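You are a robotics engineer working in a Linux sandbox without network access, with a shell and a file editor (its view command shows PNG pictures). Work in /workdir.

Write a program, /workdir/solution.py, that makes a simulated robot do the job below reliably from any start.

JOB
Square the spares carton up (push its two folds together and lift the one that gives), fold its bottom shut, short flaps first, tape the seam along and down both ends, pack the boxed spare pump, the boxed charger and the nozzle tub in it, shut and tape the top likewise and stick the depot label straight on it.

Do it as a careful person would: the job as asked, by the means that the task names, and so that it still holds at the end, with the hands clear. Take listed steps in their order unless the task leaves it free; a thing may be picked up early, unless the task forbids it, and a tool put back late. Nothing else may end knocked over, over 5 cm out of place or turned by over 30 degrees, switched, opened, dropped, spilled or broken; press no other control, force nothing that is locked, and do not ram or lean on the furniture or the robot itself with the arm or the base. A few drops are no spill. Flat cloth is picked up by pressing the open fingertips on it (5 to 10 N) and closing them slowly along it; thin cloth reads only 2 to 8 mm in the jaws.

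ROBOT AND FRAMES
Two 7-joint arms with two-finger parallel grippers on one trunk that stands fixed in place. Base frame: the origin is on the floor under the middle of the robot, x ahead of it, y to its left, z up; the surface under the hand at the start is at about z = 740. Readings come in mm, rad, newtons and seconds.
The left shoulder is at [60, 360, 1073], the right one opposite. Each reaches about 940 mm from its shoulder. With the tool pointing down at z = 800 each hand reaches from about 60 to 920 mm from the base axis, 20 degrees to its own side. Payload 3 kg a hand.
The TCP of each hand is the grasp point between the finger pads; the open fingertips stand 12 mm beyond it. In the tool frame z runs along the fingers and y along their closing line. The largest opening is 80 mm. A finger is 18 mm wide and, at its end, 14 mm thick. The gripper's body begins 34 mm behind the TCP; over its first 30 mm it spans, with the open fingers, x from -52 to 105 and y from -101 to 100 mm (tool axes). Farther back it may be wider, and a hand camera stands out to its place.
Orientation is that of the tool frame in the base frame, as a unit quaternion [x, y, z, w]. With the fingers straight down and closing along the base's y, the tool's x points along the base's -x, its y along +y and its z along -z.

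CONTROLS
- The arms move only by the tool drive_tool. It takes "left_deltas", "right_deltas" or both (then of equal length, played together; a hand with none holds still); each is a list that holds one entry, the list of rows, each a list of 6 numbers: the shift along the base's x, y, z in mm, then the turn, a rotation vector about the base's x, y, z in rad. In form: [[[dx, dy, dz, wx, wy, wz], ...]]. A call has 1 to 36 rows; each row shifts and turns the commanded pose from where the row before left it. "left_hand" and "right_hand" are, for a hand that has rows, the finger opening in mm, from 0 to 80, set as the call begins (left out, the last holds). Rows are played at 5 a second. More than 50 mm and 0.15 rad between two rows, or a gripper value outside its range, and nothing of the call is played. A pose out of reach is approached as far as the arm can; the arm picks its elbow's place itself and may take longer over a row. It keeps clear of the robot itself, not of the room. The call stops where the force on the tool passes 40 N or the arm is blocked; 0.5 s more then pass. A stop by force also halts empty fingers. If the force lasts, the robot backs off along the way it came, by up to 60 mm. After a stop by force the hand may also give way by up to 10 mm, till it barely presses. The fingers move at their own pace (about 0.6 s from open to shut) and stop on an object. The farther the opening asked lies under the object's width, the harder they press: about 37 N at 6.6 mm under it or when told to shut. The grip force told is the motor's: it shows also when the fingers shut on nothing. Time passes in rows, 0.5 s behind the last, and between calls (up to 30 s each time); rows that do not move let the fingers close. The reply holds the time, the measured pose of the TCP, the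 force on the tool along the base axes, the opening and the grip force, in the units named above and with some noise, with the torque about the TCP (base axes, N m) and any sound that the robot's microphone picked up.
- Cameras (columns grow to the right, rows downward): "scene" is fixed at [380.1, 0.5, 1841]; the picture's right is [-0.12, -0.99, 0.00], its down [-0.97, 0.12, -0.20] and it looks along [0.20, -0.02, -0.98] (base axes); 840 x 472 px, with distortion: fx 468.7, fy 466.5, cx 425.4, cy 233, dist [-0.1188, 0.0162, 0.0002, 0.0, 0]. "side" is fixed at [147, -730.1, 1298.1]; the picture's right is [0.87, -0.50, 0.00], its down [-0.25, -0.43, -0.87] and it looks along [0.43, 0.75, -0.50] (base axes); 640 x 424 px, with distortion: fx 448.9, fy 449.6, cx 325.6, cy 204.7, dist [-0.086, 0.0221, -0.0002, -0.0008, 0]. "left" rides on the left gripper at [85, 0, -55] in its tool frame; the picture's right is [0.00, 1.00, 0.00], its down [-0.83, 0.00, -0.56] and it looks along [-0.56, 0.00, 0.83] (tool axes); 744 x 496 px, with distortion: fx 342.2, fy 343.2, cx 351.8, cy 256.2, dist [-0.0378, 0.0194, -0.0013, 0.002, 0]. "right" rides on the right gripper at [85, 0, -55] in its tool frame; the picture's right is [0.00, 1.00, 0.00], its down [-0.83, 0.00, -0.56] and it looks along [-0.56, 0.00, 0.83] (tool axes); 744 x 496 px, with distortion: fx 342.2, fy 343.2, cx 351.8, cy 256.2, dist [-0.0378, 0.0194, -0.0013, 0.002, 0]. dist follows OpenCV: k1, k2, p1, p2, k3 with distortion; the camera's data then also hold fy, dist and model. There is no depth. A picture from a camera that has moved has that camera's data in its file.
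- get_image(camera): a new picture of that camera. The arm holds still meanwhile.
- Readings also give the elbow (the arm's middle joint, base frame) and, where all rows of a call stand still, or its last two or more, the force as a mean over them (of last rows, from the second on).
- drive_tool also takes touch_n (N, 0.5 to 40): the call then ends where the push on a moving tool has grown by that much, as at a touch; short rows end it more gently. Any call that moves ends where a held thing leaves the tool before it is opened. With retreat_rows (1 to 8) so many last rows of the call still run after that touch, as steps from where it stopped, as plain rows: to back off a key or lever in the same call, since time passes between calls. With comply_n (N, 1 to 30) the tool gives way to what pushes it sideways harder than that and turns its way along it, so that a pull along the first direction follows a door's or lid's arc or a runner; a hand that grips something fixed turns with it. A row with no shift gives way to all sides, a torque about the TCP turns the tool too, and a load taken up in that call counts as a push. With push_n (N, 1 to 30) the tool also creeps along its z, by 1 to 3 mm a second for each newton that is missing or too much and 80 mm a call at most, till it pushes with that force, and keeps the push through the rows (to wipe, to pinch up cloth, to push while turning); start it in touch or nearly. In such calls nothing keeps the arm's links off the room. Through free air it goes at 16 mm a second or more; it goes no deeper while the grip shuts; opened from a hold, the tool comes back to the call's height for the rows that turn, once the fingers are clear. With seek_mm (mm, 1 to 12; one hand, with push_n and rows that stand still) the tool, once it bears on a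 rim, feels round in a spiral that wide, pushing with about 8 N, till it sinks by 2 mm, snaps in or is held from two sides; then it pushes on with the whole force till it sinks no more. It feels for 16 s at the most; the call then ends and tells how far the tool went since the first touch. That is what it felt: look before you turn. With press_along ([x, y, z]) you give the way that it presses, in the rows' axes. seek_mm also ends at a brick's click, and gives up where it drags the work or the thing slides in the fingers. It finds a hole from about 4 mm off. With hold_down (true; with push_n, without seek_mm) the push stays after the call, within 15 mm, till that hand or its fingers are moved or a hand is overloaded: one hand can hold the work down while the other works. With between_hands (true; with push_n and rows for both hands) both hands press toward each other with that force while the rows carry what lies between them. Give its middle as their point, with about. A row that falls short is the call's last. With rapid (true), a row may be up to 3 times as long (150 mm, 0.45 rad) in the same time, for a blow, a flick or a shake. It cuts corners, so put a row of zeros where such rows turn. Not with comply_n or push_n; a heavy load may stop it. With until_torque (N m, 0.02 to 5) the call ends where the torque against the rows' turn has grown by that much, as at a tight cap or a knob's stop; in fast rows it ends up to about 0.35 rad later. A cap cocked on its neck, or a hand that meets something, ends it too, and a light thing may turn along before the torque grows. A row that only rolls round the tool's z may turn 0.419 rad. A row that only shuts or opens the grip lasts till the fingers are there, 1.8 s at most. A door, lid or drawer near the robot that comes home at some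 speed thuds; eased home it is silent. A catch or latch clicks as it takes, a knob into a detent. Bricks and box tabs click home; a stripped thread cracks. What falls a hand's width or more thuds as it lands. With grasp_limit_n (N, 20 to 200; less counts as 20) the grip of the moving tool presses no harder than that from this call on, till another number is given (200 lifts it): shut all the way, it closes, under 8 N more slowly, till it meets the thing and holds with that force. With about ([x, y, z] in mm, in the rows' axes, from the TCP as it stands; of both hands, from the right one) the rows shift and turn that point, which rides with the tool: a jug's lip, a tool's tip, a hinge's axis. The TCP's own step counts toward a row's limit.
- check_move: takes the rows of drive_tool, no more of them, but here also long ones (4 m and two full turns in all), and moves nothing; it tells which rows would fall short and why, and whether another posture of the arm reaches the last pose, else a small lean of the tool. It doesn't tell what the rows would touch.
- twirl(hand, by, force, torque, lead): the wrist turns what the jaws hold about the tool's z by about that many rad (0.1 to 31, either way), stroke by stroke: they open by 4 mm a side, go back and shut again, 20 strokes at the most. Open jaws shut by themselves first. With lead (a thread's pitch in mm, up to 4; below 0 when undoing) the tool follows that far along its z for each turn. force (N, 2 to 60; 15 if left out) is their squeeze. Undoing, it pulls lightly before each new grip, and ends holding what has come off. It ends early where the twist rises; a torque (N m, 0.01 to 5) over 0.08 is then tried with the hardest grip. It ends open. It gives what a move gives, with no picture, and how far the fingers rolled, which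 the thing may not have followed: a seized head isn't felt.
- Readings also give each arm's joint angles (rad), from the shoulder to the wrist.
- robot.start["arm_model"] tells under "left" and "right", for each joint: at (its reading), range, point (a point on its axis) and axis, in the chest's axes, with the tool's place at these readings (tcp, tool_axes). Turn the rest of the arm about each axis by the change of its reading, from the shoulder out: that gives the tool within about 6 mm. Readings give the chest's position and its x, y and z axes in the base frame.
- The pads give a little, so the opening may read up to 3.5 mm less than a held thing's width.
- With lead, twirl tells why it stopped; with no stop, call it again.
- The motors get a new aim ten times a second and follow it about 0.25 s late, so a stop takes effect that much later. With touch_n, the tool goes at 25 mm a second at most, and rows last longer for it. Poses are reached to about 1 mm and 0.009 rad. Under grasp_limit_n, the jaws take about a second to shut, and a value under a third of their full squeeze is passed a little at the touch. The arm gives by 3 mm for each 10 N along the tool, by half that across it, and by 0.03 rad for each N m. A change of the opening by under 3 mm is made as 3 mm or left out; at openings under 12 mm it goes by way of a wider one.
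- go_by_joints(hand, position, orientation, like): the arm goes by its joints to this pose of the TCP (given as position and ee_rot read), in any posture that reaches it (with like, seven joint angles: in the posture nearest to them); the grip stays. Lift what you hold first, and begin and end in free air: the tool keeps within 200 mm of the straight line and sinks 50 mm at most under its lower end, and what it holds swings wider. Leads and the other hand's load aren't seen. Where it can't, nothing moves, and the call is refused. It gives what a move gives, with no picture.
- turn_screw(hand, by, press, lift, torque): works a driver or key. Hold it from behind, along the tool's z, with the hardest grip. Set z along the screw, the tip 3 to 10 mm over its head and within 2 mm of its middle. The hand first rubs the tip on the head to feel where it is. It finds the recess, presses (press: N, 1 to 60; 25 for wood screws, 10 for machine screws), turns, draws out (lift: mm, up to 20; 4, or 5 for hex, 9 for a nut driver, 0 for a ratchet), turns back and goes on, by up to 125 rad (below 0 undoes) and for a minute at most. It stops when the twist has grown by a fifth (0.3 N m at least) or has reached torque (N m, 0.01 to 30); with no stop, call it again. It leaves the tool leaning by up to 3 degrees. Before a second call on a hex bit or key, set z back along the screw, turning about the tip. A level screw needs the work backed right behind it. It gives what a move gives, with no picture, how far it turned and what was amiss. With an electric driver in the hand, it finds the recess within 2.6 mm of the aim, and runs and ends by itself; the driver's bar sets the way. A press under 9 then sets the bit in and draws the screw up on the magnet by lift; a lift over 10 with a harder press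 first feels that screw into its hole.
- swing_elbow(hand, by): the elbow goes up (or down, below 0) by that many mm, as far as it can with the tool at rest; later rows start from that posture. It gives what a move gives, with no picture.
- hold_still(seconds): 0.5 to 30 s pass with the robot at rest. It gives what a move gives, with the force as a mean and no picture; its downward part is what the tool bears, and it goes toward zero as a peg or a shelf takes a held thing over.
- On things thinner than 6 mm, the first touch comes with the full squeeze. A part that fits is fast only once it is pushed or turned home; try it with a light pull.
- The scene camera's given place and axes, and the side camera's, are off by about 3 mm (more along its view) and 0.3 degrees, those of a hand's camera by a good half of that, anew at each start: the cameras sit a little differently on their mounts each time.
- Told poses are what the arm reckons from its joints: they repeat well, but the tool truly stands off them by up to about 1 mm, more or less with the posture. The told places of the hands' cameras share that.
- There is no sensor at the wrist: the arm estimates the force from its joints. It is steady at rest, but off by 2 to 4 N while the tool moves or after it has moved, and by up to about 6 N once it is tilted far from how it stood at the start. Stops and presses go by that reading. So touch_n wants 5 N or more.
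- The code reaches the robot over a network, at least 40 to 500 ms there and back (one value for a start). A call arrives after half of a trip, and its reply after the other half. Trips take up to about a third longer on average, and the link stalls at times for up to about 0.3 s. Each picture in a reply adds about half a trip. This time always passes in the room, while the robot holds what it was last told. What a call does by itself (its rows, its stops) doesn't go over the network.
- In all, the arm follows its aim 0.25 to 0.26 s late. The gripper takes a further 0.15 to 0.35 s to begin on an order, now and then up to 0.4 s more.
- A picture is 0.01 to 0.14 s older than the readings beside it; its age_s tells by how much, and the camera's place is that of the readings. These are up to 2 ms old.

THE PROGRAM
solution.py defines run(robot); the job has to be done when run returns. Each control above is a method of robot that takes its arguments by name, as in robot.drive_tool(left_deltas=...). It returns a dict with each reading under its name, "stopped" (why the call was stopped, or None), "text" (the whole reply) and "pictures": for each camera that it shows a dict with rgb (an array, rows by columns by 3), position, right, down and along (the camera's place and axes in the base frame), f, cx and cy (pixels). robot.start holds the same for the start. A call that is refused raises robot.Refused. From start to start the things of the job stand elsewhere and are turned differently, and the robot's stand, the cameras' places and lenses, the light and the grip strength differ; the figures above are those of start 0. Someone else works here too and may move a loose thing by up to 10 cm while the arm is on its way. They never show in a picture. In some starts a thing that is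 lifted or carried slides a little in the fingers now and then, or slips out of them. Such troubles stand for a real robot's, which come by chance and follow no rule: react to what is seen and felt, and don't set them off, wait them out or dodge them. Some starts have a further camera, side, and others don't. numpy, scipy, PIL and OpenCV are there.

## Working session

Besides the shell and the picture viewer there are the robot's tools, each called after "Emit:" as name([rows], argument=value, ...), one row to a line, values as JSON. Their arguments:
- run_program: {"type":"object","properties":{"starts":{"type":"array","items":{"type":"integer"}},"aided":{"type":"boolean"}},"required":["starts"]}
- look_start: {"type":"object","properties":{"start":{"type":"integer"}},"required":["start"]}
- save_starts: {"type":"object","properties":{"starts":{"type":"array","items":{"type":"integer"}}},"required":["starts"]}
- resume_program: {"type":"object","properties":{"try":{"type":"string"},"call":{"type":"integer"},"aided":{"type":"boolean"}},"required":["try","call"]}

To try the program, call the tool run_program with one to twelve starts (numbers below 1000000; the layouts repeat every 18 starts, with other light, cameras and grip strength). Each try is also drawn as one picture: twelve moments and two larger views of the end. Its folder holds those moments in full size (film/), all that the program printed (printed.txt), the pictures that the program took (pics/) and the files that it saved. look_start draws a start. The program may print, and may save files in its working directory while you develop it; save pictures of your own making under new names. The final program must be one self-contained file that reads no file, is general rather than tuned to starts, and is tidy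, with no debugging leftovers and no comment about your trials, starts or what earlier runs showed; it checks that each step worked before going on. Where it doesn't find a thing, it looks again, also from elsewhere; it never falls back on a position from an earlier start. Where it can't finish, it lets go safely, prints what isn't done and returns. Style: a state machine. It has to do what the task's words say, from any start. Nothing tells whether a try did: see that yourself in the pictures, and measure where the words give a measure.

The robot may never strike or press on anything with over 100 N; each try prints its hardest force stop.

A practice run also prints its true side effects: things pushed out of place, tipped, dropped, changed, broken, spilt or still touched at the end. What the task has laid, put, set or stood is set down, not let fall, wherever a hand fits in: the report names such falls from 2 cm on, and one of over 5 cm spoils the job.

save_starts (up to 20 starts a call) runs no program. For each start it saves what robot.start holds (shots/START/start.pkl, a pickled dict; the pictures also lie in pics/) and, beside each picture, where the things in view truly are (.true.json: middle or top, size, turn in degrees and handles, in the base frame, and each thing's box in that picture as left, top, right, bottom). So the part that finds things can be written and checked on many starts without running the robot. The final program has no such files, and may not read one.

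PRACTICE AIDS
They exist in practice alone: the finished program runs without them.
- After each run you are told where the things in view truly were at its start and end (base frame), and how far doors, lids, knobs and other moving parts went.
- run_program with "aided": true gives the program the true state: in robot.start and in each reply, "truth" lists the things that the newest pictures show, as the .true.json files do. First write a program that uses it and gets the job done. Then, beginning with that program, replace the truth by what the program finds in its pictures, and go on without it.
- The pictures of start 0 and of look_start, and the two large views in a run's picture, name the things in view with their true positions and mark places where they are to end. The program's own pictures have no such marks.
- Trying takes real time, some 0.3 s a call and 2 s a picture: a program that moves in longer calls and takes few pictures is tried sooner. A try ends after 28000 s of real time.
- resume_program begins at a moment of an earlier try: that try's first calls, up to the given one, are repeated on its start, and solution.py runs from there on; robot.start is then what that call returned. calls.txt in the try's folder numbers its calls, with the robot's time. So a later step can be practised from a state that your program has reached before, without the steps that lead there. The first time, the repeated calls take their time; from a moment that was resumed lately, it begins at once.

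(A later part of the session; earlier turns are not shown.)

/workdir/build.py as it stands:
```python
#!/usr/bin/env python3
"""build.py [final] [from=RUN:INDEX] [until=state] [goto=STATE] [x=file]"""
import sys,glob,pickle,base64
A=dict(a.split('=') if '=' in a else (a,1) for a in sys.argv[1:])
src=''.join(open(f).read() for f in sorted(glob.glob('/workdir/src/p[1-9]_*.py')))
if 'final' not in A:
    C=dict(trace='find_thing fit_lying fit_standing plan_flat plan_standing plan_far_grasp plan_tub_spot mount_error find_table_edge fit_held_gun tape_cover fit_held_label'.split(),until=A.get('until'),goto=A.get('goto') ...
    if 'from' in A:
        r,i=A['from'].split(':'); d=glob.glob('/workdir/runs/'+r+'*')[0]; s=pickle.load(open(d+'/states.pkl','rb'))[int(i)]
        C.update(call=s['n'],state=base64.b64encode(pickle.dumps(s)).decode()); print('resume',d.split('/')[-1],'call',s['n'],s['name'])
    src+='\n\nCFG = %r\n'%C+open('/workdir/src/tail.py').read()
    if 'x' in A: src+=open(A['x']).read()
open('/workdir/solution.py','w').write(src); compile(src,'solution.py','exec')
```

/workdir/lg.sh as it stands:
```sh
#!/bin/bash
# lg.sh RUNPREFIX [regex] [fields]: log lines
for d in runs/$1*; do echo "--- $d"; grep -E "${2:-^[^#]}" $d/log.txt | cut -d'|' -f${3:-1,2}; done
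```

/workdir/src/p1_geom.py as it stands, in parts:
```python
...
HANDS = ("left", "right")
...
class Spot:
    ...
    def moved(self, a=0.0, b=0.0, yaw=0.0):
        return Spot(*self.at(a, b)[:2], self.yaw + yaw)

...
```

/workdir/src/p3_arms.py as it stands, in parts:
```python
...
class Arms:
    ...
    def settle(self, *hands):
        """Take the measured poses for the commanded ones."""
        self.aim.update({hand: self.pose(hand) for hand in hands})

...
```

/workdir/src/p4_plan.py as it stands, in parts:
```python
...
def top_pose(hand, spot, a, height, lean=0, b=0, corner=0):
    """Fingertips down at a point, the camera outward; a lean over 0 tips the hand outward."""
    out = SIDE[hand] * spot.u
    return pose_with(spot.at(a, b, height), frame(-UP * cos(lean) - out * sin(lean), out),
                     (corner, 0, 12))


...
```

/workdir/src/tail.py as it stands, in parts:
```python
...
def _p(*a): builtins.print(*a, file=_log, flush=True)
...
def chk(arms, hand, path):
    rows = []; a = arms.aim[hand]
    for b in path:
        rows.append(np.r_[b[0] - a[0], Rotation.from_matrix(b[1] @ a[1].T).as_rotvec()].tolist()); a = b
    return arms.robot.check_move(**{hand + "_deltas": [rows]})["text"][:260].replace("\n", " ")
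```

Emit:
run_program(starts=[36,37,38,39], aided=true)

```text
start 36: the program ran to its end; ended at 173 s after 77 calls; force stops 0; side effects: none; picture: runs/061_start36/film.png
truly, at the start (base frame, mm): spares carton middle [527.0, -31.0, 742.0], turned -82.0 degrees; boxed spare pump middle [510.0, 163.0, 763.0], turned -160.0 degrees; spares carton inside top [483.0, -37.0, 828.0], turned -82.0 degrees; boxed charger middle [476.0, 336.0, 759.0], turned 66.0 degrees; nozzle tub middle [757.0, -254.0, 759.0], turned -135.0 degrees; depot label middle [693.0, 227.0, 815.0], turned -57.0 degrees; spares carton right top flap middle [643.0, -222.0, 745.0], turned to -0.0 degrees (shut 90.0, open 0.0); spares carton back top flap middle [642.0, -187.0, 752.0], turned to 0.0 degrees (shut 90.0, open 0.0); spares carton right wall middle [554.0, -234.0, 745.0], turned to 2.0 degrees (shut 90.0, open 0.0); spares carton back wall middle [549.0, -199.0, 752.0], turned to 178.0 degrees (shut 90.0, open 0.0); red tape gun middle [604.0, -450.0, 769.0], turned 3.0 degrees; spares carton right bottom flap middle [465.0, -246.0, 745.0], turned to -0.0 degrees (shut 90.0, open 0.0); spares carton back bottom flap middle [456.0, -212.0, 752.0], turned to 0.0 degrees (shut 90.0, open 0.0); label feeder middle [714.0, 241.0, 777.0], turned -57.0 degrees; spares carton front top flap middle [620.0, -19.0, 742.0], turned to 0.0 degrees (shut 90.0, open 0.0); leaflet middle [945.0, -169.0, 873.0], turned -100.0 degrees
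truly, at the end (base frame, mm): spares carton middle [447.0, -153.0, 876.0], turned -68.0 degrees; boxed spare pump middle [510.0, 163.0, 763.0], turned -160.0 degrees; spares carton inside top [527.0, -120.0, 921.0], turned -68.0 degrees; boxed charger middle [476.0, 336.0, 759.0], turned 66.0 degrees; nozzle tub middle [757.0, -254.0, 759.0], turned -135.0 degrees; depot label middle [693.0, 227.0, 815.0], turned -57.0 degrees; red tape gun middle [600.0, -461.0, 769.0], turned 10.0 degrees; spares carton right wall middle [574.0, -233.0, 876.0], turned to 89.8 degrees (shut 90.0, open 0.0); spares carton right top flap middle [574.0, -233.0, 787.0], turned to -0.0 degrees (shut 90.0, open 0.0); spares carton left bottom flap middle [498.0, -48.0, 925.0], turned to 87.3 degrees (shut 90.0, open 0.0); spares carton left wall middle [482.0, -8.0, 876.0], turned to 89.8 degrees (shut 90.0, open 0.0); spares carton right bottom flap middle [557.0, -193.0, 925.0], turned to 87.1 degrees (shut 90.0, open 0.0); spares carton front bottom flap middle [477.0, -141.0, 955.0], turned to 49.2 degrees (shut 90.0, open 0.0); spares carton back bottom flap middle [580.0, -99.0, 958.0], turned to 44.9 degrees (shut 90.0, open 0.0); spares carton front top flap middle [448.0, -153.0, 783.0], turned to 1.5 degrees (shut 90.0, open 0.0); spares carton left top flap middle [482.0, -8.0, 787.0], turned to 0.0 degrees (shut 90.0, open 0.0)
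truly, parts that move: spares carton right top flap turns from 90 (shut) to 0 (open) degrees: -0 at the start, -0 to -0 on the way, -0 at the end; spares carton back top flap turns from 90 (shut) to 0 (open) degrees: 0 at the start, 0 to 4.1 on the way, 2.1 at the end; spares carton right wall turns from 90 (shut) to 0 (open) degrees: 2 at the start, 2 to 130.2 on the way, 89.8 at the end; spares carton back wall turns from 90 (shut) to 0 (open) degrees: 178 at the start, 49.8 to 178 on the way, 90.2 at the end; spares carton right bottom flap turns from 90 (shut) to 0 (open) degrees: -0 at the start, -0 to 101.2 on the way, 87.1 at the end; spares carton back bottom flap turns from 90 (shut) to 0 (open) degrees: 0 at the start, -2.3 to 90.2 on the way, 44.9 at the end; spares carton front top flap turns from 90 (shut) to 0 (open) degrees: 0 at the start, -2.6 to 2.1 on the way, 1.5 at the end; spares carton left top flap turns from 90 (shut) to 0 (open) degrees: 0 at the start, 0 to 0 on the way, 0 at the end

start 37: the program ran to its end; ended at 727 s after 308 calls; force stops 0; side effects: sc gun is still touched; picture: runs/061_start37/film.png
truly, at the start (base frame, mm): spares carton middle [561.0, -194.0, 742.0], turned -91.0 degrees; boxed spare pump middle [461.0, 113.0, 763.0], turned -61.0 degrees; spares carton inside top [516.0, -193.0, 828.0], turned -91.0 degrees; boxed charger middle [592.0, 45.0, 759.0], turned -126.0 degrees; nozzle tub middle [777.0, -110.0, 759.0], turned 144.0 degrees; depot label middle [770.0, 47.0, 815.0], turned -66.0 degrees; spares carton back wall middle [558.0, -364.0, 752.0], turned to 178.0 degrees (shut 90.0, open 0.0); spares carton back top flap middle [652.0, -365.0, 752.0], turned to 0.0 degrees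 (shut 90.0, open 0.0); label feeder middle [793.0, 57.0, 777.0], turned -66.0 degrees; spares carton back bottom flap middle [464.0, -362.0, 752.0], turned to 0.0 degrees (shut 90.0, open 0.0); red tape gun middle [636.0, -572.0, 769.0], turned 26.0 degrees; spares carton front top flap middle [654.0, -195.0, 742.0], turned to 0.0 degrees (shut 90.0, open 0.0); spares carton left wall middle [561.0, -159.0, 749.0], turned to 2.0 degrees (shut 90.0, open 0.0); spares carton front bottom flap middle [467.0, -192.0, 742.0], turned to 0.0 degrees (shut 90.0, open 0.0); spares carton left top flap middle [651.0, -160.0, 749.0], turned to 0.0 degrees (shut 90.0, open 0.0); label roll middle [908.0, 255.0, 778.0], turned -91.0 degrees
truly, at the end (base frame, mm): spares carton middle [609.0, -246.0, 792.0], turned -81.0 degrees; boxed spare pump middle [556.0, -350.0, 770.0], turned 9.0 degrees; spares carton inside top [523.0, -260.0, 748.0], turned -81.0 degrees; boxed charger middle [525.0, -169.0, 766.0], turned -166.0 degrees; nozzle tub middle [545.0, -258.0, 762.0], turned 113.0 degrees; depot label middle [770.0, 47.0, 815.0], turned -66.0 degrees; red tape gun middle [489.0, -46.0, 961.0], turned -80.0 degrees; spares carton front top flap middle [566.0, -253.0, 843.0], turned to 90.2 degrees (shut 90.0, open 0.0); spares carton left top flap middle [511.0, -183.0, 839.0], turned to 90.0 degrees (shut 90.0, open 0.0); spares carton left wall middle [503.0, -140.0, 792.0], turned to 89.5 degrees (shut 90.0, open 0.0); spares carton back top flap middle [480.0, -268.0, 843.0], turned to 90.3 degrees (shut 90.0, open 0.0); spares carton right top flap middle [536.0, -338.0, 839.0], turned to 90.0 degrees (shut 90.0, open 0.0); spares carton left bottom flap middle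 [511.0, -183.0, 745.0], turned to 89.7 degrees (shut 90.0, open 0.0); spares carton back wall middle [438.0, -276.0, 792.0], turned to 90.5 degrees (shut 90.0, open 0.0); spares carton front bottom flap middle [566.0, -253.0, 742.0], turned to 90.0 degrees (shut 90.0, open 0.0); spares carton back bottom flap middle [480.0, -268.0, 742.0], turned to 90.0 degrees (shut 90.0, open 0.0)
truly, parts that move: spares carton back wall turns from 90 (shut) to 0 (open) degrees: 178 at the start, 49.6 to 178 on the way, 90.5 at the end; spares carton back top flap turns from 90 (shut) to 0 (open) degrees: 0 at the start, 0 to 90.3 on the way, 90.3 at the end; spares carton back bottom flap turns from 90 (shut) to 0 (open) degrees: 0 at the start, -2.7 to 90.3 on the way, 90 at the end; spares carton front top flap turns from 90 (shut) to 0 (open) degrees: 0 at the start, -5.9 to 90.3 on the way, 90.2 at the end; spares carton left wall turns from 90 (shut) to 0 (open) degrees: 2 at the start, 2 to 130.4 on the way, 89.5 at the end; spares carton front bottom flap turns from 90 (shut) to 0 (open) degrees: 0 at the start, 0 to 90.3 on the way, 90 at the end; spares carton left top flap turns from 90 (shut) to 0 (open) degrees: 0 at the start, 0 to 101.1 on the way, 90 at the end; spares carton left bottom flap turns from 90 (shut) to 0 (open) degrees: 0 at the start, 0 to 101.4 on the way, 89.7 at the end

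start 38: the program ran to its end; ended at 285 s after 111 calls; force stops 0; side effects: sc carton back bottom is still touched; sc carton front bottom is still touched; sc gun is still touched; picture: runs/061_start38/film.png
truly, at the start (base frame, mm): spares carton middle [610.0, -65.0, 742.0], turned -90.0 degrees; boxed spare pump middle [562.0, 158.0, 763.0], turned -128.0 degrees; spares carton inside top [565.0, -65.0, 828.0], turned -90.0 degrees; boxed charger middle [599.0, 303.0, 759.0], turned -70.0 degrees; nozzle tub middle [787.0, -53.0, 759.0], turned 14.0 degrees; depot label middle [740.0, 185.0, 815.0], turned -90.0 degrees; label feeder middle [766.0, 185.0, 777.0], turned -90.0 degrees; spares carton back bottom flap middle [516.0, -235.0, 752.0], turned to 0.0 degrees (shut 90.0, open 0.0); spares carton back wall middle [610.0, -235.0, 752.0], turned to 178.0 degrees (shut 90.0, open 0.0); spares carton right bottom flap middle [520.0, -270.0, 745.0], turned to -0.0 degrees (shut 90.0, open 0.0); spares carton right wall middle [610.0, -270.0, 745.0], turned to 2.0 degrees (shut 90.0, open 0.0); spares carton back top flap middle [704.0, -235.0, 752.0], turned to 0.0 degrees (shut 90.0, open 0.0); spares carton front bottom flap middle [516.0, -65.0, 742.0], turned to 0.0 degrees (shut 90.0, open 0.0); spares carton right top flap middle [700.0, -270.0, 745.0], turned to -0.0 degrees (shut 90.0, open 0.0); spares carton left bottom flap middle [520.0, -30.0, 749.0], turned to 0.0 degrees (shut 90.0, open 0.0); spares carton left wall middle [610.0, -30.0, 749.0], turned to 2.0 degrees (shut 90.0, open 0.0)
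truly, at the end (base frame, mm): spares carton middle [463.0, -184.0, 876.0], turned -80.0 degrees; boxed spare pump middle [562.0, 158.0, 763.0], turned -128.0 degrees; spares carton inside top [548.0, -169.0, 921.0], turned -80.0 degrees; boxed charger middle [599.0, 303.0, 759.0], turned -70.0 degrees; nozzle tub middle [787.0, -53.0, 759.0], turned 14.0 degrees; depot label middle [740.0, 185.0, 815.0], turned -90.0 degrees; spares carton back bottom flap middle [591.0, -161.0, 927.0], turned to 90.2 degrees (shut 90.0, open 0.0); spares carton front bottom flap middle [505.0, -176.0, 927.0], turned to 90.1 degrees (shut 90.0, open 0.0); red tape gun middle [513.0, 25.0, 1007.0], turned -82.0 degrees; spares carton right bottom flap middle [562.0, -246.0, 923.0], turned to 90.0 degrees (shut 90.0, open 0.0); spares carton left bottom flap middle [535.0, -91.0, 923.0], turned to 90.0 degrees (shut 90.0, open 0.0); spares carton back wall middle [634.0, -154.0, 876.0], turned to 90.1 degrees (shut 90.0, open 0.0); spares carton right wall middle [569.0, -289.0, 876.0], turned to 89.9 degrees (shut 90.0, open 0.0); spares carton left wall middle [528.0, -49.0, 876.0], turned to 89.9 degrees (shut 90.0, open 0.0); spares carton back top flap middle [633.0, -154.0, 783.0], turned to 2.0 degrees (shut 90.0, open 0.0); spares carton front top flap middle [464.0, -183.0, 783.0], turned to 1.3 degrees (shut 90.0, open 0.0)
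truly, parts that move: spares carton back bottom flap turns from 90 (shut) to 0 (open) degrees: 0 at the start, -2.3 to 90.3 on the way, 90.2 at the end; spares carton back wall turns from 90 (shut) to 0 (open) degrees: 178 at the start, 49.7 to 178 on the way, 90.1 at the end; spares carton right bottom flap turns from 90 (shut) to 0 (open) degrees: -0 at the start, -0 to 101 on the way, 90 at the end; spares carton right wall turns from 90 (shut) to 0 (open) degrees: 2 at the start, 2 to 130.3 on the way, 89.9 at the end; spares carton back top flap turns from 90 (shut) to 0 (open) degrees: 0 at the start, -0.3 to 3.7 on the way, 2 at the end; spares carton front bottom flap turns from 90 (shut) to 0 (open) degrees: 0 at the start, 0 to 90.3 on the way, 90.1 at the end; spares carton right top flap turns from 90 (shut) to 0 (open) degrees: -0 at the start, -0 to -0 on the way, -0 at the end; spares carton left bottom flap turns from 90 (shut) to 0 (open) degrees: 0 at the start, 0 to 101.6 on the way, 90 at the end

start 39: the program ran to its end; ended at 138 s after 72 calls; force stops 0; side effects: none; picture: runs/061_start39/film.png
truly, at the start (base frame, mm): spares carton middle [579.0, -118.0, 742.0], turned -64.0 degrees; boxed spare pump middle [487.0, 130.0, 763.0], turned -142.0 degrees; spares carton inside top [539.0, -138.0, 828.0], turned -64.0 degrees; boxed charger middle [709.0, 242.0, 759.0], turned -141.0 degrees; nozzle tub middle [833.0, -87.0, 759.0], turned -158.0 degrees; depot label middle [745.0, 87.0, 815.0], turned -75.0 degrees; spares carton front bottom flap middle [495.0, -160.0, 742.0], turned to 0.0 degrees (shut 90.0, open 0.0); spares carton left bottom flap middle [483.0, -127.0, 749.0], turned to 0.0 degrees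 (shut 90.0, open 0.0); spares carton back bottom flap middle [570.0, -312.0, 752.0], turned to 0.0 degrees (shut 90.0, open 0.0); spares carton left wall middle [563.0, -87.0, 749.0], turned to 2.0 degrees (shut 90.0, open 0.0); spares carton right bottom flap middle [590.0, -342.0, 745.0], turned to -0.0 degrees (shut 90.0, open 0.0); spares carton back wall middle [655.0, -271.0, 752.0], turned to 178.0 degrees (shut 90.0, open 0.0); spares carton right wall middle [670.0, -302.0, 745.0], turned to 2.0 degrees (shut 90.0, open 0.0); spares carton left top flap middle [644.0, -47.0, 749.0], turned to 0.0 degrees (shut 90.0, open 0.0); spares carton front top flap middle [663.0, -77.0, 742.0], turned to 0.0 degrees (shut 90.0, open 0.0); spares carton back top flap middle [739.0, -229.0, 752.0], turned to 0.0 degrees (shut 90.0, open 0.0)
truly, at the end (base frame, mm): spares carton middle [570.0, -121.0, 742.0], turned -91.0 degrees; boxed spare pump middle [487.0, 130.0, 763.0], turned -142.0 degrees; spares carton inside top [526.0, -120.0, 828.0], turned -91.0 degrees; boxed charger middle [709.0, 242.0, 759.0], turned -141.0 degrees; nozzle tub middle [833.0, -87.0, 759.0], turned -158.0 degrees; depot label middle [745.0, 87.0, 815.0], turned -75.0 degrees; spares carton back top flap middle [661.0, -292.0, 752.0], turned to 0.0 degrees (shut 90.0, open 0.0); spares carton right top flap middle [657.0, -327.0, 745.0], turned to -0.0 degrees (shut 90.0, open 0.0); label feeder middle [770.0, 94.0, 777.0], turned -75.0 degrees; spares carton back wall middle [567.0, -291.0, 752.0], turned to 178.0 degrees (shut 90.0, open 0.0); spares carton right wall middle [567.0, -326.0, 745.0], turned to 2.0 degrees (shut 90.0, open 0.0); spares carton front top flap middle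 [664.0, -122.0, 742.0], turned to 0.0 degrees (shut 90.0, open 0.0); red tape gun middle [700.0, -512.0, 769.0], turned 32.0 degrees; spares carton left top flap middle [661.0, -87.0, 749.0], turned to 0.0 degrees (shut 90.0, open 0.0); spares carton back bottom flap middle [473.0, -289.0, 752.0], turned to 0.0 degrees (shut 90.0, open 0.0); spares carton right bottom flap middle [477.0, -324.0, 745.0], turned to 0.0 degrees (shut 90.0, open 0.0)
truly, parts that move: spares carton front bottom flap turns from 90 (shut) to 0 (open) degrees: 0 at the start, 0 to 0 on the way, 0 at the end; spares carton left bottom flap turns from 90 (shut) to 0 (open) degrees: 0 at the start, 0 to 0.3 on the way, 0.3 at the end; spares carton back bottom flap turns from 90 (shut) to 0 (open) degrees: 0 at the start, 0 to 0 on the way, 0 at the end; spares carton left wall turns from 90 (shut) to 0 (open) degrees: 2 at the start, 2 to 2 on the way, 2 at the end; spares carton right bottom flap turns from 90 (shut) to 0 (open) degrees: -0 at the start, -0 to -0 on the way, 0 at the end; spares carton back wall turns from 90 (shut) to 0 (open) degrees: 178 at the start, 178 to 178 on the way, 178 at the end; spares carton right wall turns from 90 (shut) to 0 (open) degrees: 2 at the start, 2 to 2 on the way, 2 at the end; spares carton left top flap turns from 90 (shut) to 0 (open) degrees: 0 at the start, 0 to 0 on the way, 0 at the end
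```

```bash
cd /workdir; for d in runs/061*; do echo $d; grep -E '^==' $d/log.txt | tail -1; grep -E -B3 '^!' $d/log.txt | cut -d'|' -f1,2 | cut -c1-220; done
```

```text
runs/061_start36
== 6 take_gun call 68 grip 0.1
#75 170s take_gun:11 L(427,118,1122) f(1,0,0) w80.0 R(561,-470,766) f(0,1,2) w22.1 g(-1,2,0) | C(447,-153,876) y-68 t90 bbf=44 fbf=49 lbf=87 lw=89 rbf=87 
#76 171s take_gun:13 L(427,118,1122) f(0,0,0) w80.0 R(561,-470,786) f(-3,1,-4) w22.1 g(-1,3,1) | C(447,-153,876) y-68 t90 bbf=44 fbf=49 lbf=87 lw=89 rbf=87 
#77 173s take_gun:14 L(427,118,1122) f(2,0,1) w80.0 R(561,-471,862) f(-2,2,0) w0.0 | C(447,-153,876) y-68 t90 bbf=44 fbf=49 lbf=87 lw=89 rbf=87 
!STOP stopped in row 5 (right hand): the held thing left the tool; the commanded pose is now the measured one
!TROUBLE take_gun stopped in row 5 (right hand): the held thing left the tool; the commanded pose is now the measured one
!END stopped in row 5 (right hand): the held thing left the tool; the commanded pose is now the measured one
runs/061_start37
== 17 tape call 285 grip 38.3
#306 720s tape:27 L(452,172,1108) f(0,0,-2) w80.0 R(485,-13,975) f(1,-2,0) w21.8 g(-2,2,-1) heard: rip, rip, rip, rip, rip | C(609,-246,792) y-81 t90 bbf=90 btf=90 fbf=90 ftf=90 lbf=89 ltf=90 lw=89 rtf=90 
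#307 721s tape:27 L(452,172,1108) f(0,1,-1) w80.0 R(483,-1,963) f(3,-3,0) w21.8 g(-3,2,-2) | C(609,-246,792) y-81 t90 bbf=90 btf=90 fbf=90 ftf=90 lbf=89 ltf=90 lw=89 rtf=90 
#308 727s tape:31 L(558,-201,1052) f(0,2,-1) w80.0 R(482,-1,963) f(3,-3,0) w21.8 g(-2,2,-2) | C(609,-246,792) y-81 t90 btf=90 fbf=90 ftf=90 lbf=89 ltf=90 lw=89 rtf=90 
!TROUBLE tape the left hand fell short by 188 mm
!END the left hand fell short by 188 mm
runs/061_start38
== 7 tape call 78 grip 33.8
#109 282s tape:35 L(556,-176,942) f(-1,2,19) w79.9 R(501,106,990) f(-4,8,-2) w21.8 g(-2,2,0) heard: rip, rip | C(463,-184,876) y-80 t90 bbf=90 fbf=90 lbf=90 lw=89 rbf=90 
#110 284s tape:38 L(556,-176,942) f(-1,2,19) w79.9 R(509,66,1025) f(-2,5,-7) w22.2 g(-2,1,0) | C(463,-184,876) y-80 t90 bbf=90 fbf=90 lbf=90 lw=89 rbf=90 
#111 285s tape:38 L(556,-176,942) f(-1,2,19) w79.9 R(509,66,1026) f(-2,5,-7) w22.2 g(-2,1,1) | C(463,-184,876) y-80 t90 bbf=90 fbf=90 lbf=90 lw=89 rbf=90 
!TROUBLE tape the right hand fell short by 18 mm
!END the right hand fell short by 18 mm
runs/061_start39
== 2 fetch_tub call 18 grip 0.1
#69 135s overviews:4 L(674,220,1084) f(-2,0,0) w80.1 R(639,-370,1164) f(0,0,-1) w72.1 | C(570,-121,742) y-91 t0 
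#70 137s overviews:4 L(674,219,1085) f(-1,0,0) w80.1 R(674,-280,1085) f(0,0,0) w72.1 | C(570,-121,742) y-91 t0 
  > find_thing tub S(834.3,-88.8,0.0) ('(833,-87,759)', -158.0) 0.0s
!TROUBLE fetch_tub the tub is not seen well enough to be taken
!END the tub is not seen well enough to be taken
```

```bash
cd /workdir && ./lg.sh 061_start37 '^#(10[0-9]|11[0-9]|30[0-9]) ' 1,3 | grep -v press_ | cut -c1-250; ./lg.sh 061_start38 '^#(9[0-9]|10[0-9]|11[0-9]) ' 1,3 | grep -v press_| cut -c1-250;  ./lg.sh 061_start39 '^[^#]|approach' 1 | head -24 | cut -c1-200; ./lg.sh 061_start37 '^[^#]' | cut -c1-130
```

```text
--- runs/061_start37
#101 243s take_gun:9 L(430,40,1122) f(-1,3,-1) w80.0 R(605,-605,816) f(1,0,-1) w50.0 | q [0.46, -0.46, 0.16, 2.65, 2.02, 0.65, 0.91] [-1.5, 0.94, 0.99, 2.08, -1.02, 0.55, -0.34] 
#102 245s take_gun:10 L(430,40,1122) f(-2,3,-1) w80.0 R(605,-605,767) f(2,-1,2) w50.0 | q [0.46, -0.46, 0.16, 2.65, 2.02, 0.65, 0.91] [-1.41, 1.01, 0.88, 2.03, -1.09, 0.48, -0.31] 
#103 247s take_gun:11 L(430,40,1122) f(-2,3,-1) w80.0 R(604,-605,766) f(2,-2,-1) w22.1 g(-1,1,0) | q [0.46, -0.46, 0.16, 2.65, 2.02, 0.65, 0.91] [-1.41, 1.0, 0.88, 2.03, -1.09, 0.48, -0.3] 
#104 248s take_gun:11 L(430,40,1122) f(-2,3,-1) w80.0 R(604,-605,766) f(3,-3,-2) w22.1 g(-1,1,0) | q [0.46, -0.46, 0.16, 2.65, 2.02, 0.65, 0.91] [-1.41, 1.0, 0.88, 2.03, -1.09, 0.48, -0.31] 
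#105 250s take_gun:13 L(430,40,1122) f(-2,3,0) w80.0 R(604,-606,786) f(1,-1,-5) w22.1 g(-1,2,0) | q [0.46, -0.46, 0.16, 2.65, 2.02, 0.65, 0.91] [-1.45, 0.98, 0.93, 2.05, -1.07, 0.51, -0.32] 
#106 258s take_gun:14 L(430,40,1122) f(-2,3,-1) w80.0 R(612,-512,1189) f(3,-1,-5) w22.1 g(-3,1,0) | q [0.46, -0.46, 0.16, 2.65, 2.02, 0.65, 0.91] [-2.14, 0.65, 2.11, 2.32, -1.69, 0.88, -1.29] 
#107 262s take_gun:14 L(430,40,1122) f(-2,3,0) w80.0 R(637,-444,1158) f(0,-3,-3) w22.1 g(-2,2,-1) | q [0.46, -0.46, 0.16, 2.65, 2.02, 0.65, 0.91] [-1.74, 0.86, 1.55, 2.04, -2.43, -0.21, -1.6] 
#108 265s tape:15 L(465,-33,1113) f(-1,2,0) w80.0 R(637,-443,1158) f(2,-1,-3) w22.1 g(-3,2,-1) | q [0.41, -0.08, 0.33, 2.09, 0.13, 0.96, -0.51] [-1.74, 0.86, 1.55, 2.04, -2.43, -0.22, -1.6] 
#109 267s tape:16 L(501,-122,1013) f(-2,2,-1) w80.0 R(637,-443,1158) f(2,-1,-4) w22.1 g(-3,2,-1) | q [0.48, 0.3, 0.36, 1.9, -0.05, 0.78, -0.34] [-1.74, 0.86, 1.55, 2.04, -2.43, -0.22, -1.61] 
#110 269s tape:17 L(501,-122,943) f(-2,3,15) w79.0 R(636,-443,1158) f(2,-1,-4) w22.1 g(-3,2,-1) | q [0.5, 0.4, 0.33, 1.95, -0.1, 0.63, -0.31] [-1.74, 0.86, 1.55, 2.04, -2.43, -0.22, -1.61] 
#111 273s tape:18 L(501,-122,943) f(-1,3,14) w79.0 R(641,-451,1011) f(2,-2,-4) w22.1 g(-3,2,-1) | q [0.5, 0.4, 0.34, 1.95, -0.1, 0.63, -0.31] [-1.61, 1.28, 1.29, 2.03, -2.44, -0.22, -1.6] 
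#301 696s tape:21 L(513,-177,859) f(1,2,13) w79.2 R(571,-507,962) f(1,-9,-5) w22.5 g(-2,3,-1) heard: rip | q [0.59, 0.68, 0.3, 1.73, -0.14, 0.58, -0.48] [-1.97, 1.54, 1.28, 2.3, -2.52, 0.04, -1.81] 
#302 700s tape:22 L(513,-177,859) f(2,1,12) w79.2 R(562,-460,1009) f(1,-6,-5) w22.7 g(-2,4,-1) heard: rip | q [0.59, 0.68, 0.3, 1.73, -0.14, 0.58, -0.48] [-2.01, 1.49, 1.43, 2.48, -2.64, 0.26, -1.83] 
#303 705s tape:23 L(513,-177,859) f(1,2,13) w79.2 R(551,-402,1040) f(1,-8,1) w22.7 g(-2,4,-1) heard: rip | q [0.59, 0.68, 0.3, 1.73, -0.14, 0.58, -0.48] [-2.0, 1.4, 1.58, 2.63, -2.7, 0.49, -1.85] 
#304 708s tape:25 L(513,-176,859) f(2,2,12) w79.2 R(538,-329,1040) f(1,-3,3) w22.1 g(-2,2,-2) heard: rip | q [0.59, 0.68, 0.3, 1.73, -0.14, 0.59, -0.49] [-1.89, 1.42, 1.62, 2.75, -2.72, 0.7, -1.77] 
#305 712s tape:26 L(451,172,1109) f(0,1,-1) w80.0 R(538,-330,1040) f(0,-3,2) w22.1 g(-2,2,-2) | q [0.19, -0.43, 0.19, 2.42, 0.23, 1.07, -1.14] [-1.89, 1.42, 1.62, 2.75, -2.72, 0.7, -1.77] 
#306 720s tape:27 L(452,172,1108) f(0,0,-2) w80.0 R(485,-13,975) f(1,-2,0) w21.8 g(-2,2,-1) heard: rip, rip, rip, rip, rip | q [0.19, -0.42, 0.19, 2.42, 0.22, 1.08, -1.13] [-0.45, 0.88, 1.42, 2.53, -2.42, 1.84, -1.94] 
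#307 721s tape:27 L(452,172,1108) f(0,1,-1) w80.0 R(483,-1,963) f(3,-3,0) w21.8 g(-3,2,-2) | q [0.19, -0.42, 0.19, 2.42, 0.22, 1.08, -1.13] [-0.35, 0.88, 1.35, 2.49, -2.41, 1.87, -1.98] 
#308 727s tape:31 L(558,-201,1052) f(0,2,-1) w80.0 R(482,-1,963) f(3,-3,0) w21.8 g(-2,2,-2) | q [0.52, 0.64, 0.47, 1.29, -0.33, 1.15, 0.3] [-0.35, 0.87, 1.35, 2.49, -2.41, 1.87, -1.98] 
--- runs/061_start38
#92 230s tape:21 L(534,-83,943) f(0,3,16) w79.2 R(596,-418,1045) f(-2,-4,-6) w22.2 g(-2,3,0) heard: rip | q [0.43, 0.4, 0.32, 1.94, -0.01, 0.67, -0.67] [-1.85, 1.46, 1.5, 2.4, -2.58, 0.25, -1.52] 
#93 234s tape:22 L(534,-83,943) f(0,3,16) w79.2 R(588,-371,1092) f(-2,-6,-5) w22.6 g(-2,3,0) heard: rip | q [0.43, 0.4, 0.32, 1.94, -0.01, 0.67, -0.67] [-1.85, 1.27, 1.69, 2.5, -2.54, 0.41, -1.55] 
#94 240s tape:23 L(534,-83,943) f(1,2,16) w79.2 R(576,-309,1122) f(-1,-6,1) w22.9 g(-1,5,0) heard: rip | q [0.43, 0.4, 0.32, 1.94, -0.01, 0.67, -0.67] [-1.82, 1.11, 1.87, 2.58, -2.48, 0.6, -1.6] 
#95 242s tape:25 L(534,-83,942) f(1,2,16) w79.2 R(562,-237,1127) f(-2,-2,11) w28.9 g(-6,16,0) | q [0.43, 0.4, 0.32, 1.94, -0.01, 0.67, -0.67] [-1.68, 1.05, 1.95, 2.62, -2.44, 0.77, -1.53] 
#96 247s tape:26 L(472,266,1192) f(0,-1,0) w79.9 R(562,-237,1127) f(-2,-2,11) w28.9 g(-6,16,0) | q [0.13, -0.47, 0.03, 2.25, 0.15, 1.32, -1.28] [-1.68, 1.05, 1.95, 2.62, -2.44, 0.77, -1.53] 
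#97 255s tape:27 L(472,266,1192) f(0,1,1) w79.9 R(508,80,1059) f(-1,-1,0) w21.8 g(-3,2,1) heard: rip, rip, rip, rip | q [0.13, -0.47, 0.03, 2.24, 0.15, 1.32, -1.28] [-0.07, 0.42, 1.18, 2.2, -2.02, 1.45, -1.92] 
#98 256s tape:27 L(472,266,1192) f(1,1,1) w79.9 R(505,93,1046) f(-1,0,1) w21.8 g(-3,2,0) | q [0.13, -0.47, 0.03, 2.24, 0.15, 1.32, -1.28] [0.03, 0.49, 1.11, 2.17, -2.05, 1.53, -2.0] 
#99 264s tape:31 L(555,-176,962) f(1,0,2) w79.9 R(505,92,1046) f(-2,0,0) w21.8 g(-2,2,1) | q [0.51, 0.63, 0.4, 1.53, -0.32, 0.9, 0.3] [0.01, 0.5, 1.13, 2.17, -2.06, 1.53, -2.0] 
#100 266s tape:32 L(556,-176,942) f(-1,3,18) w79.9 R(505,92,1046) f(-2,0,-1) w21.8 g(-2,2,1) | q [0.52, 0.65, 0.39, 1.55, -0.33, 0.86, 0.31] [0.01, 0.5, 1.13, 2.17, -2.06, 1.53, -2.0] 
#101 269s tape:33 L(556,-176,942) f(-2,3,19) w79.9 R(501,118,1031) f(-2,0,-5) w21.8 g(-3,1,1) | q [0.52, 0.65, 0.39, 1.55, -0.33, 0.86, 0.31] [0.1, 0.58, 1.08, 2.11, -2.08, 1.57, -1.96] 
#109 282s tape:35 L(556,-176,942) f(-1,2,19) w79.9 R(501,106,990) f(-4,8,-2) w21.8 g(-2,2,0) heard: rip, rip | q [0.52, 0.66, 0.39, 1.54, -0.33, 0.86, 0.31] [0.11, 0.64, 1.04, 2.15, -2.15, 1.6, -1.87] 
#110 284s tape:38 L(556,-176,942) f(-1,2,19) w79.9 R(509,66,1025) f(-2,5,-7) w22.2 g(-2,1,0) | q [0.52, 0.65, 0.39, 1.54, -0.33, 0.86, 0.31] [-0.18, 0.48, 1.23, 2.26, -2.09, 1.39, -1.63] 
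#111 285s tape:38 L(556,-176,942) f(-1,2,19) w79.9 R(509,66,1026) f(-2,5,-7) w22.2 g(-2,1,1) | q [0.52, 0.65, 0.39, 1.54, -0.33, 0.86, 0.31] [-0.18, 0.48, 1.23, 2.26, -2.09, 1.39, -1.63] 
--- runs/061_start39
== 0 survey call 0 grip 0.1
  > mount_error  [0.2 1.8 0.5] 0.1s
  > mount_error  [0.2 1.2 2.2] 0.2s
  > find_table_edge carton 420.00 ('(579,-118,742)', -64.0) 0.0s
  > fit_lying carton S(579.1,-119.3,-63.8) 1.54 ('(579,-118,742)', -64.0) 0.1s
  > find_thing pump S(487.5,129.7,37.5) ('(487,130,763)', -142.0) 2.0s
  > find_thing tub None ('(833,-87,759)', -158.0) 0.0s
  > find_thing charger S(709.3,240.3,39.5) ('(709,242,759)', -141.0) 1.9s
  > find_thing gun S(701.6,-513.6,32.7) ('(700,-512,769)', 32.0) 0.2s
  > find_thing label S(746.1,85.3,15.0) ('(745,87,815)', -75.0) 2.0s
  > find_thing tub S(833.4,-87.7,0.0) ('(833,-87,759)', -158.0) 0.0s
== 1 arrange call 8 grip 0.0
  > fit_lying carton S(579.0,-119.7,-63.6) 2.20 ('(579,-118,742)', -64.0) 0.1s
  > plan_flat  S(563.8,-120.0,-85.1) S(562.5,-120.0,-86.7) S(561.2,-120.0,-88.4) S(560.0,-120.0,-90.0) 1.6s
  > fit_lying carton S(570.0,-122.5,-91.1) 2.39 ('(570,-121,742)', -91.0) 0.1s
== 2 fetch_tub call 18 grip 0.1
  > plan_standing  S(530.0,-170.0,-90.0) 1.2s
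  > plan_far_grasp  G(right (833,-88,768) gap 0 yaw 0 along 0) 0.3s
#21 44s approach:5 L(503,431,1134) f(-1,0,2) w80.1 R(561,-438,1001) f(1,-1,-2) w80.1 
#22 47s approach:5 L(504,430,1134) f(0,1,-1) w80.1 R(657,-150,1008) f(1,-1,0) w80.1 
#23 49s approach:5 L(503,430,1135) f(-2,0,0) w80.1 R(798,-100,878) f(2,0,-2) w72.1 
  > find_thing tub None ('(833,-87,759)', -158.0) 0.0s
  > find_thing tub None ('(833,-87,759)', -158.0) 0.0s
--- runs/061_start37
== 0 survey call 0 grip 0.0
  > mount_error  [-2.   1.5  1.2] 0.2s
  > mount_error  [-3.5 -2.   2.2] 0.1s
  > find_table_edge carton 370.00 ('(561,-194,742)', -91.0) 0.0s
  > fit_lying carton S(560.6,-192.3,-91.0) 0.48 ('(561,-194,742)', -91.0) 0.1s
  > find_thing label S(769.8,45.5,24.0) ('(770,47,815)', -66.0) 2.1s
  > find_thing pump S(460.3,112.1,-60.5) ('(461,113,763)', -61.0) 2.0s
  > find_thing charger None ('(592,45,759)', -126.0) 3.8s
  > find_thing tub S(779.7,-110.1,0.0) ('(777,-110,759)', 144.0) 0.0s
  > find_thing gun S(637.5,-569.8,25.9) ('(636,-572,769)', 26.0) 0.1s
  > find_thing charger S(592.6,43.5,54.0) ('(592,45,759)', -126.0) 2.0s
== 1 arrange call 8 grip 0.1
  > fit_lying carton S(559.8,-195.4,-91.0) 2.44 ('(561,-194,742)', -91.0) 0.1s
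  > plan_flat  S(506.9,-166.0,-90.0) S(501.2,-170.7,-90.0) S(495.6,-175.3,-90.0) S(490.0,-180.0,-90.0) 1.8s
  > fit_lying carton S(498.3,-179.9,-90.6) 1.83 ('(499,-179,742)', -90.0) 0.1s
== 2 fetch_tub call 18 grip 0.1
  > plan_standing  S(540.0,-200.0,-80.0) 1.2s
  > plan_far_grasp  G(right (780,-110,768) gap 0 yaw 0 along 0) 0.3s
  > find_thing tub None ('(777,-110,759)', 144.0) 0.0s
  > find_thing tub S(780.2,-110.2,0.0) ('(777,-110,759)', 144.0) 0.0s
  > plan_far_grasp  G(right (780,-110,768) gap 0 yaw 0 along 0) 0.3s
  > find_thing tub S(777.1,-113.1,0.0) ('(777,-110,759)', 144.0) 0.0s
  > plan_tub_spot  S(752.1,-113.1,0.0) 0.1s
== 3 square_up call 43 grip 0.1
  > fit_lying carton S(498.2,-179.4,-90.5) 1.87 ('(499,-179,742)', -90.0) 0.1s
  > fit_lying carton S(498.2,-181.2,-90.6) 12.29 ('(499,-180,742)', -90.0) 0.1s
  > fit_lying carton S(499.5,-176.0,-90.2) 56.42 ('(500,-172,742)', -90.0) 0.1s
== 4 stand_up call 65 grip 0.0
  > plan_standing  S(525.0,-200.0,-68.0) 2.4s
  > fit_standing carton S(526.6,-200.4,-68.0) [0.3 0.7 0.9] ('(445,-232,876)', -68.0) 0.2s
== 5 fold call 80 grip 0.1
  > fit_standing carton S(533.6,-203.3,-67.8) [78.1 52.4 44.6] ('(450,-231,876)', -67.0) 0.2s
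== 6 take_gun call 97 grip 0.1
  > find_thing gun S(637.3,-571.5,26.5) ('(636,-572,769)', 26.0) 0.0s
== 7 tape call 107 grip 39.1
== 8 return_gun call 146 grip 39.0
== 9 check_tape call 152 grip 0.0
  > fit_standing carton S(532.5,-203.7,-67.0) [86.1 90.  85.5] ('(449,-232,876)', -67.0) 0.2s
== 10 turn_over call 157 grip 0.0
  > plan_standing  S(540.0,-200.0,-80.0) 1.3s
  > fit_standing carton S(545.2,-201.5,-80.1) [-0.7  1.2  3.1] ('(628,-185,792)', -80.0) 0.2s
== 11 pack call 172 grip 0.0
  > find_thing pump S(460.7,112.4,-60.5) ('(461,113,763)', -61.0) 0.8s
  > fit_standing carton S(548.0,-205.6,-80.9) [-0.4  1.1  2.6] ('(631,-189,792)', -81.0) 0.2s
== 12 pack call 199 grip 0.0
  > find_thing charger S(592.6,45.3,54.5) ('(592,45,759)', -126.0) 0.7s
  > fit_standing carton S(548.2,-204.4,-81.0) [-1.3  0.9  2.2] ('(631,-189,792)', -81.0) 0.2s
== 13 pack call 226 grip 0.0
  > find_thing tub S(753.0,-112.3,0.0) ('(753,-112,759)', 144.0) 0.0s
  > fit_standing carton S(548.6,-205.9,-81.1) [-1.3  0.9  2.1] ('(631,-189,792)', -81.0) 0.2s
== 14 place call 248 grip 0.0
  > plan_standing  S(525.0,-260.0,-80.0) 1.3s
  > fit_standing carton S(526.5,-262.9,-80.2) [-0.1  1.1  2.1] ('(609,-246,792)', -80.0) 0.3s
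== 15 fold call 258 grip 0.3
  > fit_standing carton S(526.0,-263.3,-80.3) [80.1 51.  45.7] ('(609,-246,792)', -81.0) 0.3s
== 16 take_gun call 275 grip 0.1
  > find_thing gun S(634.8,-567.5,28.3) ('(634,-567,769)', 28.0) 0.1s
== 17 tape call 285 grip 38.3
!TROUBLE tape the left hand fell short by 188 mm
!END the left hand fell short by 188 mm
```

```bash
cd /workdir && grep -E "^ *(30[5-8])\b" runs/061_start37/calls.txt | cut -c1-400; grep -E "^ *(11[01])\b" runs/061_start38/calls.txt | cut -c1-400; cat > tmp/x1.py <<'E'

def experiment(job):
    arms, spot, top = job.arms, job.carton, job.rim + 3
    arms.settle(*HANDS)
    def cp(a,b,h,tw,lean): return top_pose("left", spot.moved(a, b, tw), 0, top+h, lean=lean, corner=9)
    for a,b,tw,lean,H in ((0,0,40,8,240),(0,0,40,8,200),(0,0,40,15,240),(0,0,0,8,240),(0,40,40,8,240),(0,0,-30,8,240),(30,0,40,15,200),(0,0,80,8,240),(0,0,140,-8,240)):
        _p(a,b,tw,lean,H,chk(arms,"left",[cp(-400,45,250,tw,lean),cp(-150,60,H,tw,lean),cp(a,20+b,H-80,tw,lean),cp(a,b,20,tw,lean)]))
E
./build.py from=061_start37:17 x=tmp/x1.py
```

```text
305 712.3 s drive_tool
306 720.1 s drive_tool
307 721.3 s drive_tool
308 727.0 s drive_tool
110 283.9 s drive_tool
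111 284.8 s drive_tool
resume 061_start37 call 285 tape
```

Emit:
resume_program(try="061_start37", call=307)

```text
start 37: the program ran to its end; ended at 723 s after 9 calls; force stops 0; side effects: sc gun is still touched; picture: runs/062_start37/film.png
truly, at the start (base frame, mm): spares carton middle [561.0, -194.0, 742.0], turned -91.0 degrees; boxed spare pump middle [461.0, 113.0, 763.0], turned -61.0 degrees; spares carton inside top [516.0, -193.0, 828.0], turned -91.0 degrees; boxed charger middle [592.0, 45.0, 759.0], turned -126.0 degrees; nozzle tub middle [777.0, -110.0, 759.0], turned 144.0 degrees; depot label middle [770.0, 47.0, 815.0], turned -66.0 degrees; spares carton back wall middle [558.0, -364.0, 752.0], turned to 178.0 degrees (shut 90.0, open 0.0); spares carton back top flap middle [652.0, -365.0, 752.0], turned to 0.0 degrees (shut 90.0, open 0.0); label feeder middle [793.0, 57.0, 777.0], turned -66.0 degrees; spares carton back bottom flap middle [464.0, -362.0, 752.0], turned to 0.0 degrees (shut 90.0, open 0.0); red tape gun middle [636.0, -572.0, 769.0], turned 26.0 degrees; spares carton front top flap middle [654.0, -195.0, 742.0], turned to 0.0 degrees (shut 90.0, open 0.0); spares carton left wall middle [561.0, -159.0, 749.0], turned to 2.0 degrees (shut 90.0, open 0.0); spares carton front bottom flap middle [467.0, -192.0, 742.0], turned to 0.0 degrees (shut 90.0, open 0.0); spares carton left top flap middle [651.0, -160.0, 749.0], turned to 0.0 degrees (shut 90.0, open 0.0); label roll middle [908.0, 255.0, 778.0], turned -91.0 degrees
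truly, at the end (base frame, mm): spares carton middle [609.0, -246.0, 792.0], turned -81.0 degrees; boxed spare pump middle [556.0, -350.0, 770.0], turned 9.0 degrees; spares carton inside top [523.0, -260.0, 748.0], turned -81.0 degrees; boxed charger middle [525.0, -169.0, 766.0], turned -166.0 degrees; nozzle tub middle [545.0, -258.0, 762.0], turned 113.0 degrees; depot label middle [770.0, 47.0, 815.0], turned -66.0 degrees; red tape gun middle [489.0, -45.0, 961.0], turned -80.0 degrees; spares carton left wall middle [503.0, -140.0, 792.0], turned to 89.5 degrees (shut 90.0, open 0.0); spares carton left top flap middle [511.0, -183.0, 839.0], turned to 90.0 degrees (shut 90.0, open 0.0); spares carton left bottom flap middle [511.0, -183.0, 745.0], turned to 89.7 degrees (shut 90.0, open 0.0); spares carton front top flap middle [566.0, -253.0, 843.0], turned to 90.3 degrees (shut 90.0, open 0.0); spares carton back top flap middle [480.0, -268.0, 843.0], turned to 90.3 degrees (shut 90.0, open 0.0); spares carton back wall middle [438.0, -276.0, 792.0], turned to 90.5 degrees (shut 90.0, open 0.0); spares carton front bottom flap middle [566.0, -253.0, 742.0], turned to 90.0 degrees (shut 90.0, open 0.0); spares carton back bottom flap middle [480.0, -268.0, 742.0], turned to 90.0 degrees (shut 90.0, open 0.0); spares carton right top flap middle [536.0, -338.0, 839.0], turned to 90.0 degrees (shut 90.0, open 0.0)
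truly, parts that move: spares carton back wall turns from 90 (shut) to 0 (open) degrees: 178 at the start, 49.6 to 178 on the way, 90.5 at the end; spares carton back top flap turns from 90 (shut) to 0 (open) degrees: 0 at the start, 0 to 90.3 on the way, 90.3 at the end; spares carton back bottom flap turns from 90 (shut) to 0 (open) degrees: 0 at the start, -2.7 to 90.3 on the way, 90 at the end; spares carton front top flap turns from 90 (shut) to 0 (open) degrees: 0 at the start, -5.9 to 90.3 on the way, 90.3 at the end; spares carton left wall turns from 90 (shut) to 0 (open) degrees: 2 at the start, 2 to 130.4 on the way, 89.5 at the end; spares carton front bottom flap turns from 90 (shut) to 0 (open) degrees: 0 at the start, 0 to 90.3 on the way, 90 at the end; spares carton left top flap turns from 90 (shut) to 0 (open) degrees: 0 at the start, 0 to 101.1 on the way, 90 at the end; spares carton left bottom flap turns from 90 (shut) to 0 (open) degrees: 0 at the start, 0 to 101.4 on the way, 89.7 at the end
```

```bash
cd /workdir && cat runs/062*/log.txt
```

```text
0 0 40 8 240 left hand would fall short: row 3, 4 (row 3: the arm would meet the other arm; short by 53.0 mm and 0.0 rad; no clear posture reaches the last pose from here; it does with the tool turned by [-0.192, 0.175, -0.035] rad about the base axes)
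0 0 40 8 200 left hand would fall short: row 3, 4 (row 3: the arm would meet the other arm; short by 65.0 mm and 0.0 rad; no clear posture reaches the last pose from here; it does with the tool turned by [-0.192, 0.175, -0.035] rad about the base axes)
0 0 40 15 240 left hand would fall short: row 3, 4 (row 3: the arm would meet the other arm; short by 54.0 mm and 0.0 rad; another posture of the arm reaches the last pose)
0 0 0 8 240 left hand would fall short: row 3, 4 (row 3: the arm would meet the other arm; short by 44.0 mm and 0.0 rad; another posture of the arm reaches the last pose)
0 40 40 8 240 left hand would fall short: row 3 (row 3: the arm would meet the other arm; short by 11.0 mm and 0.0 rad; another posture of the arm reaches the last pose)
0 0 -30 8 240 left hand would fall short: row 3, 4 (row 3: the arm would meet the other arm; short by 22.0 mm and 0.0 rad; another posture of the arm reaches the last pose)
30 0 40 15 200 left hand would fall short: row 3, 4 (row 3: the arm would meet the other arm; short by 90.0 mm and 0.0 rad; another posture of the arm reaches the last pose)
0 0 80 8 240 left hand would fall short: row 3, 4 (row 3: the arm would meet the other arm; short by 79.0 mm and 0.0 rad; no clear posture reaches the last pose from here; it does with the tool turned by [-0.262, 0.0, -0.035] rad about the base axes)
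0 0 140 -8 240 left hand would fall short: row 3, 4 (row 3: the arm would meet the other arm; short by 8.0 mm and 0.0 rad; another posture of the arm reaches the last pose)
```

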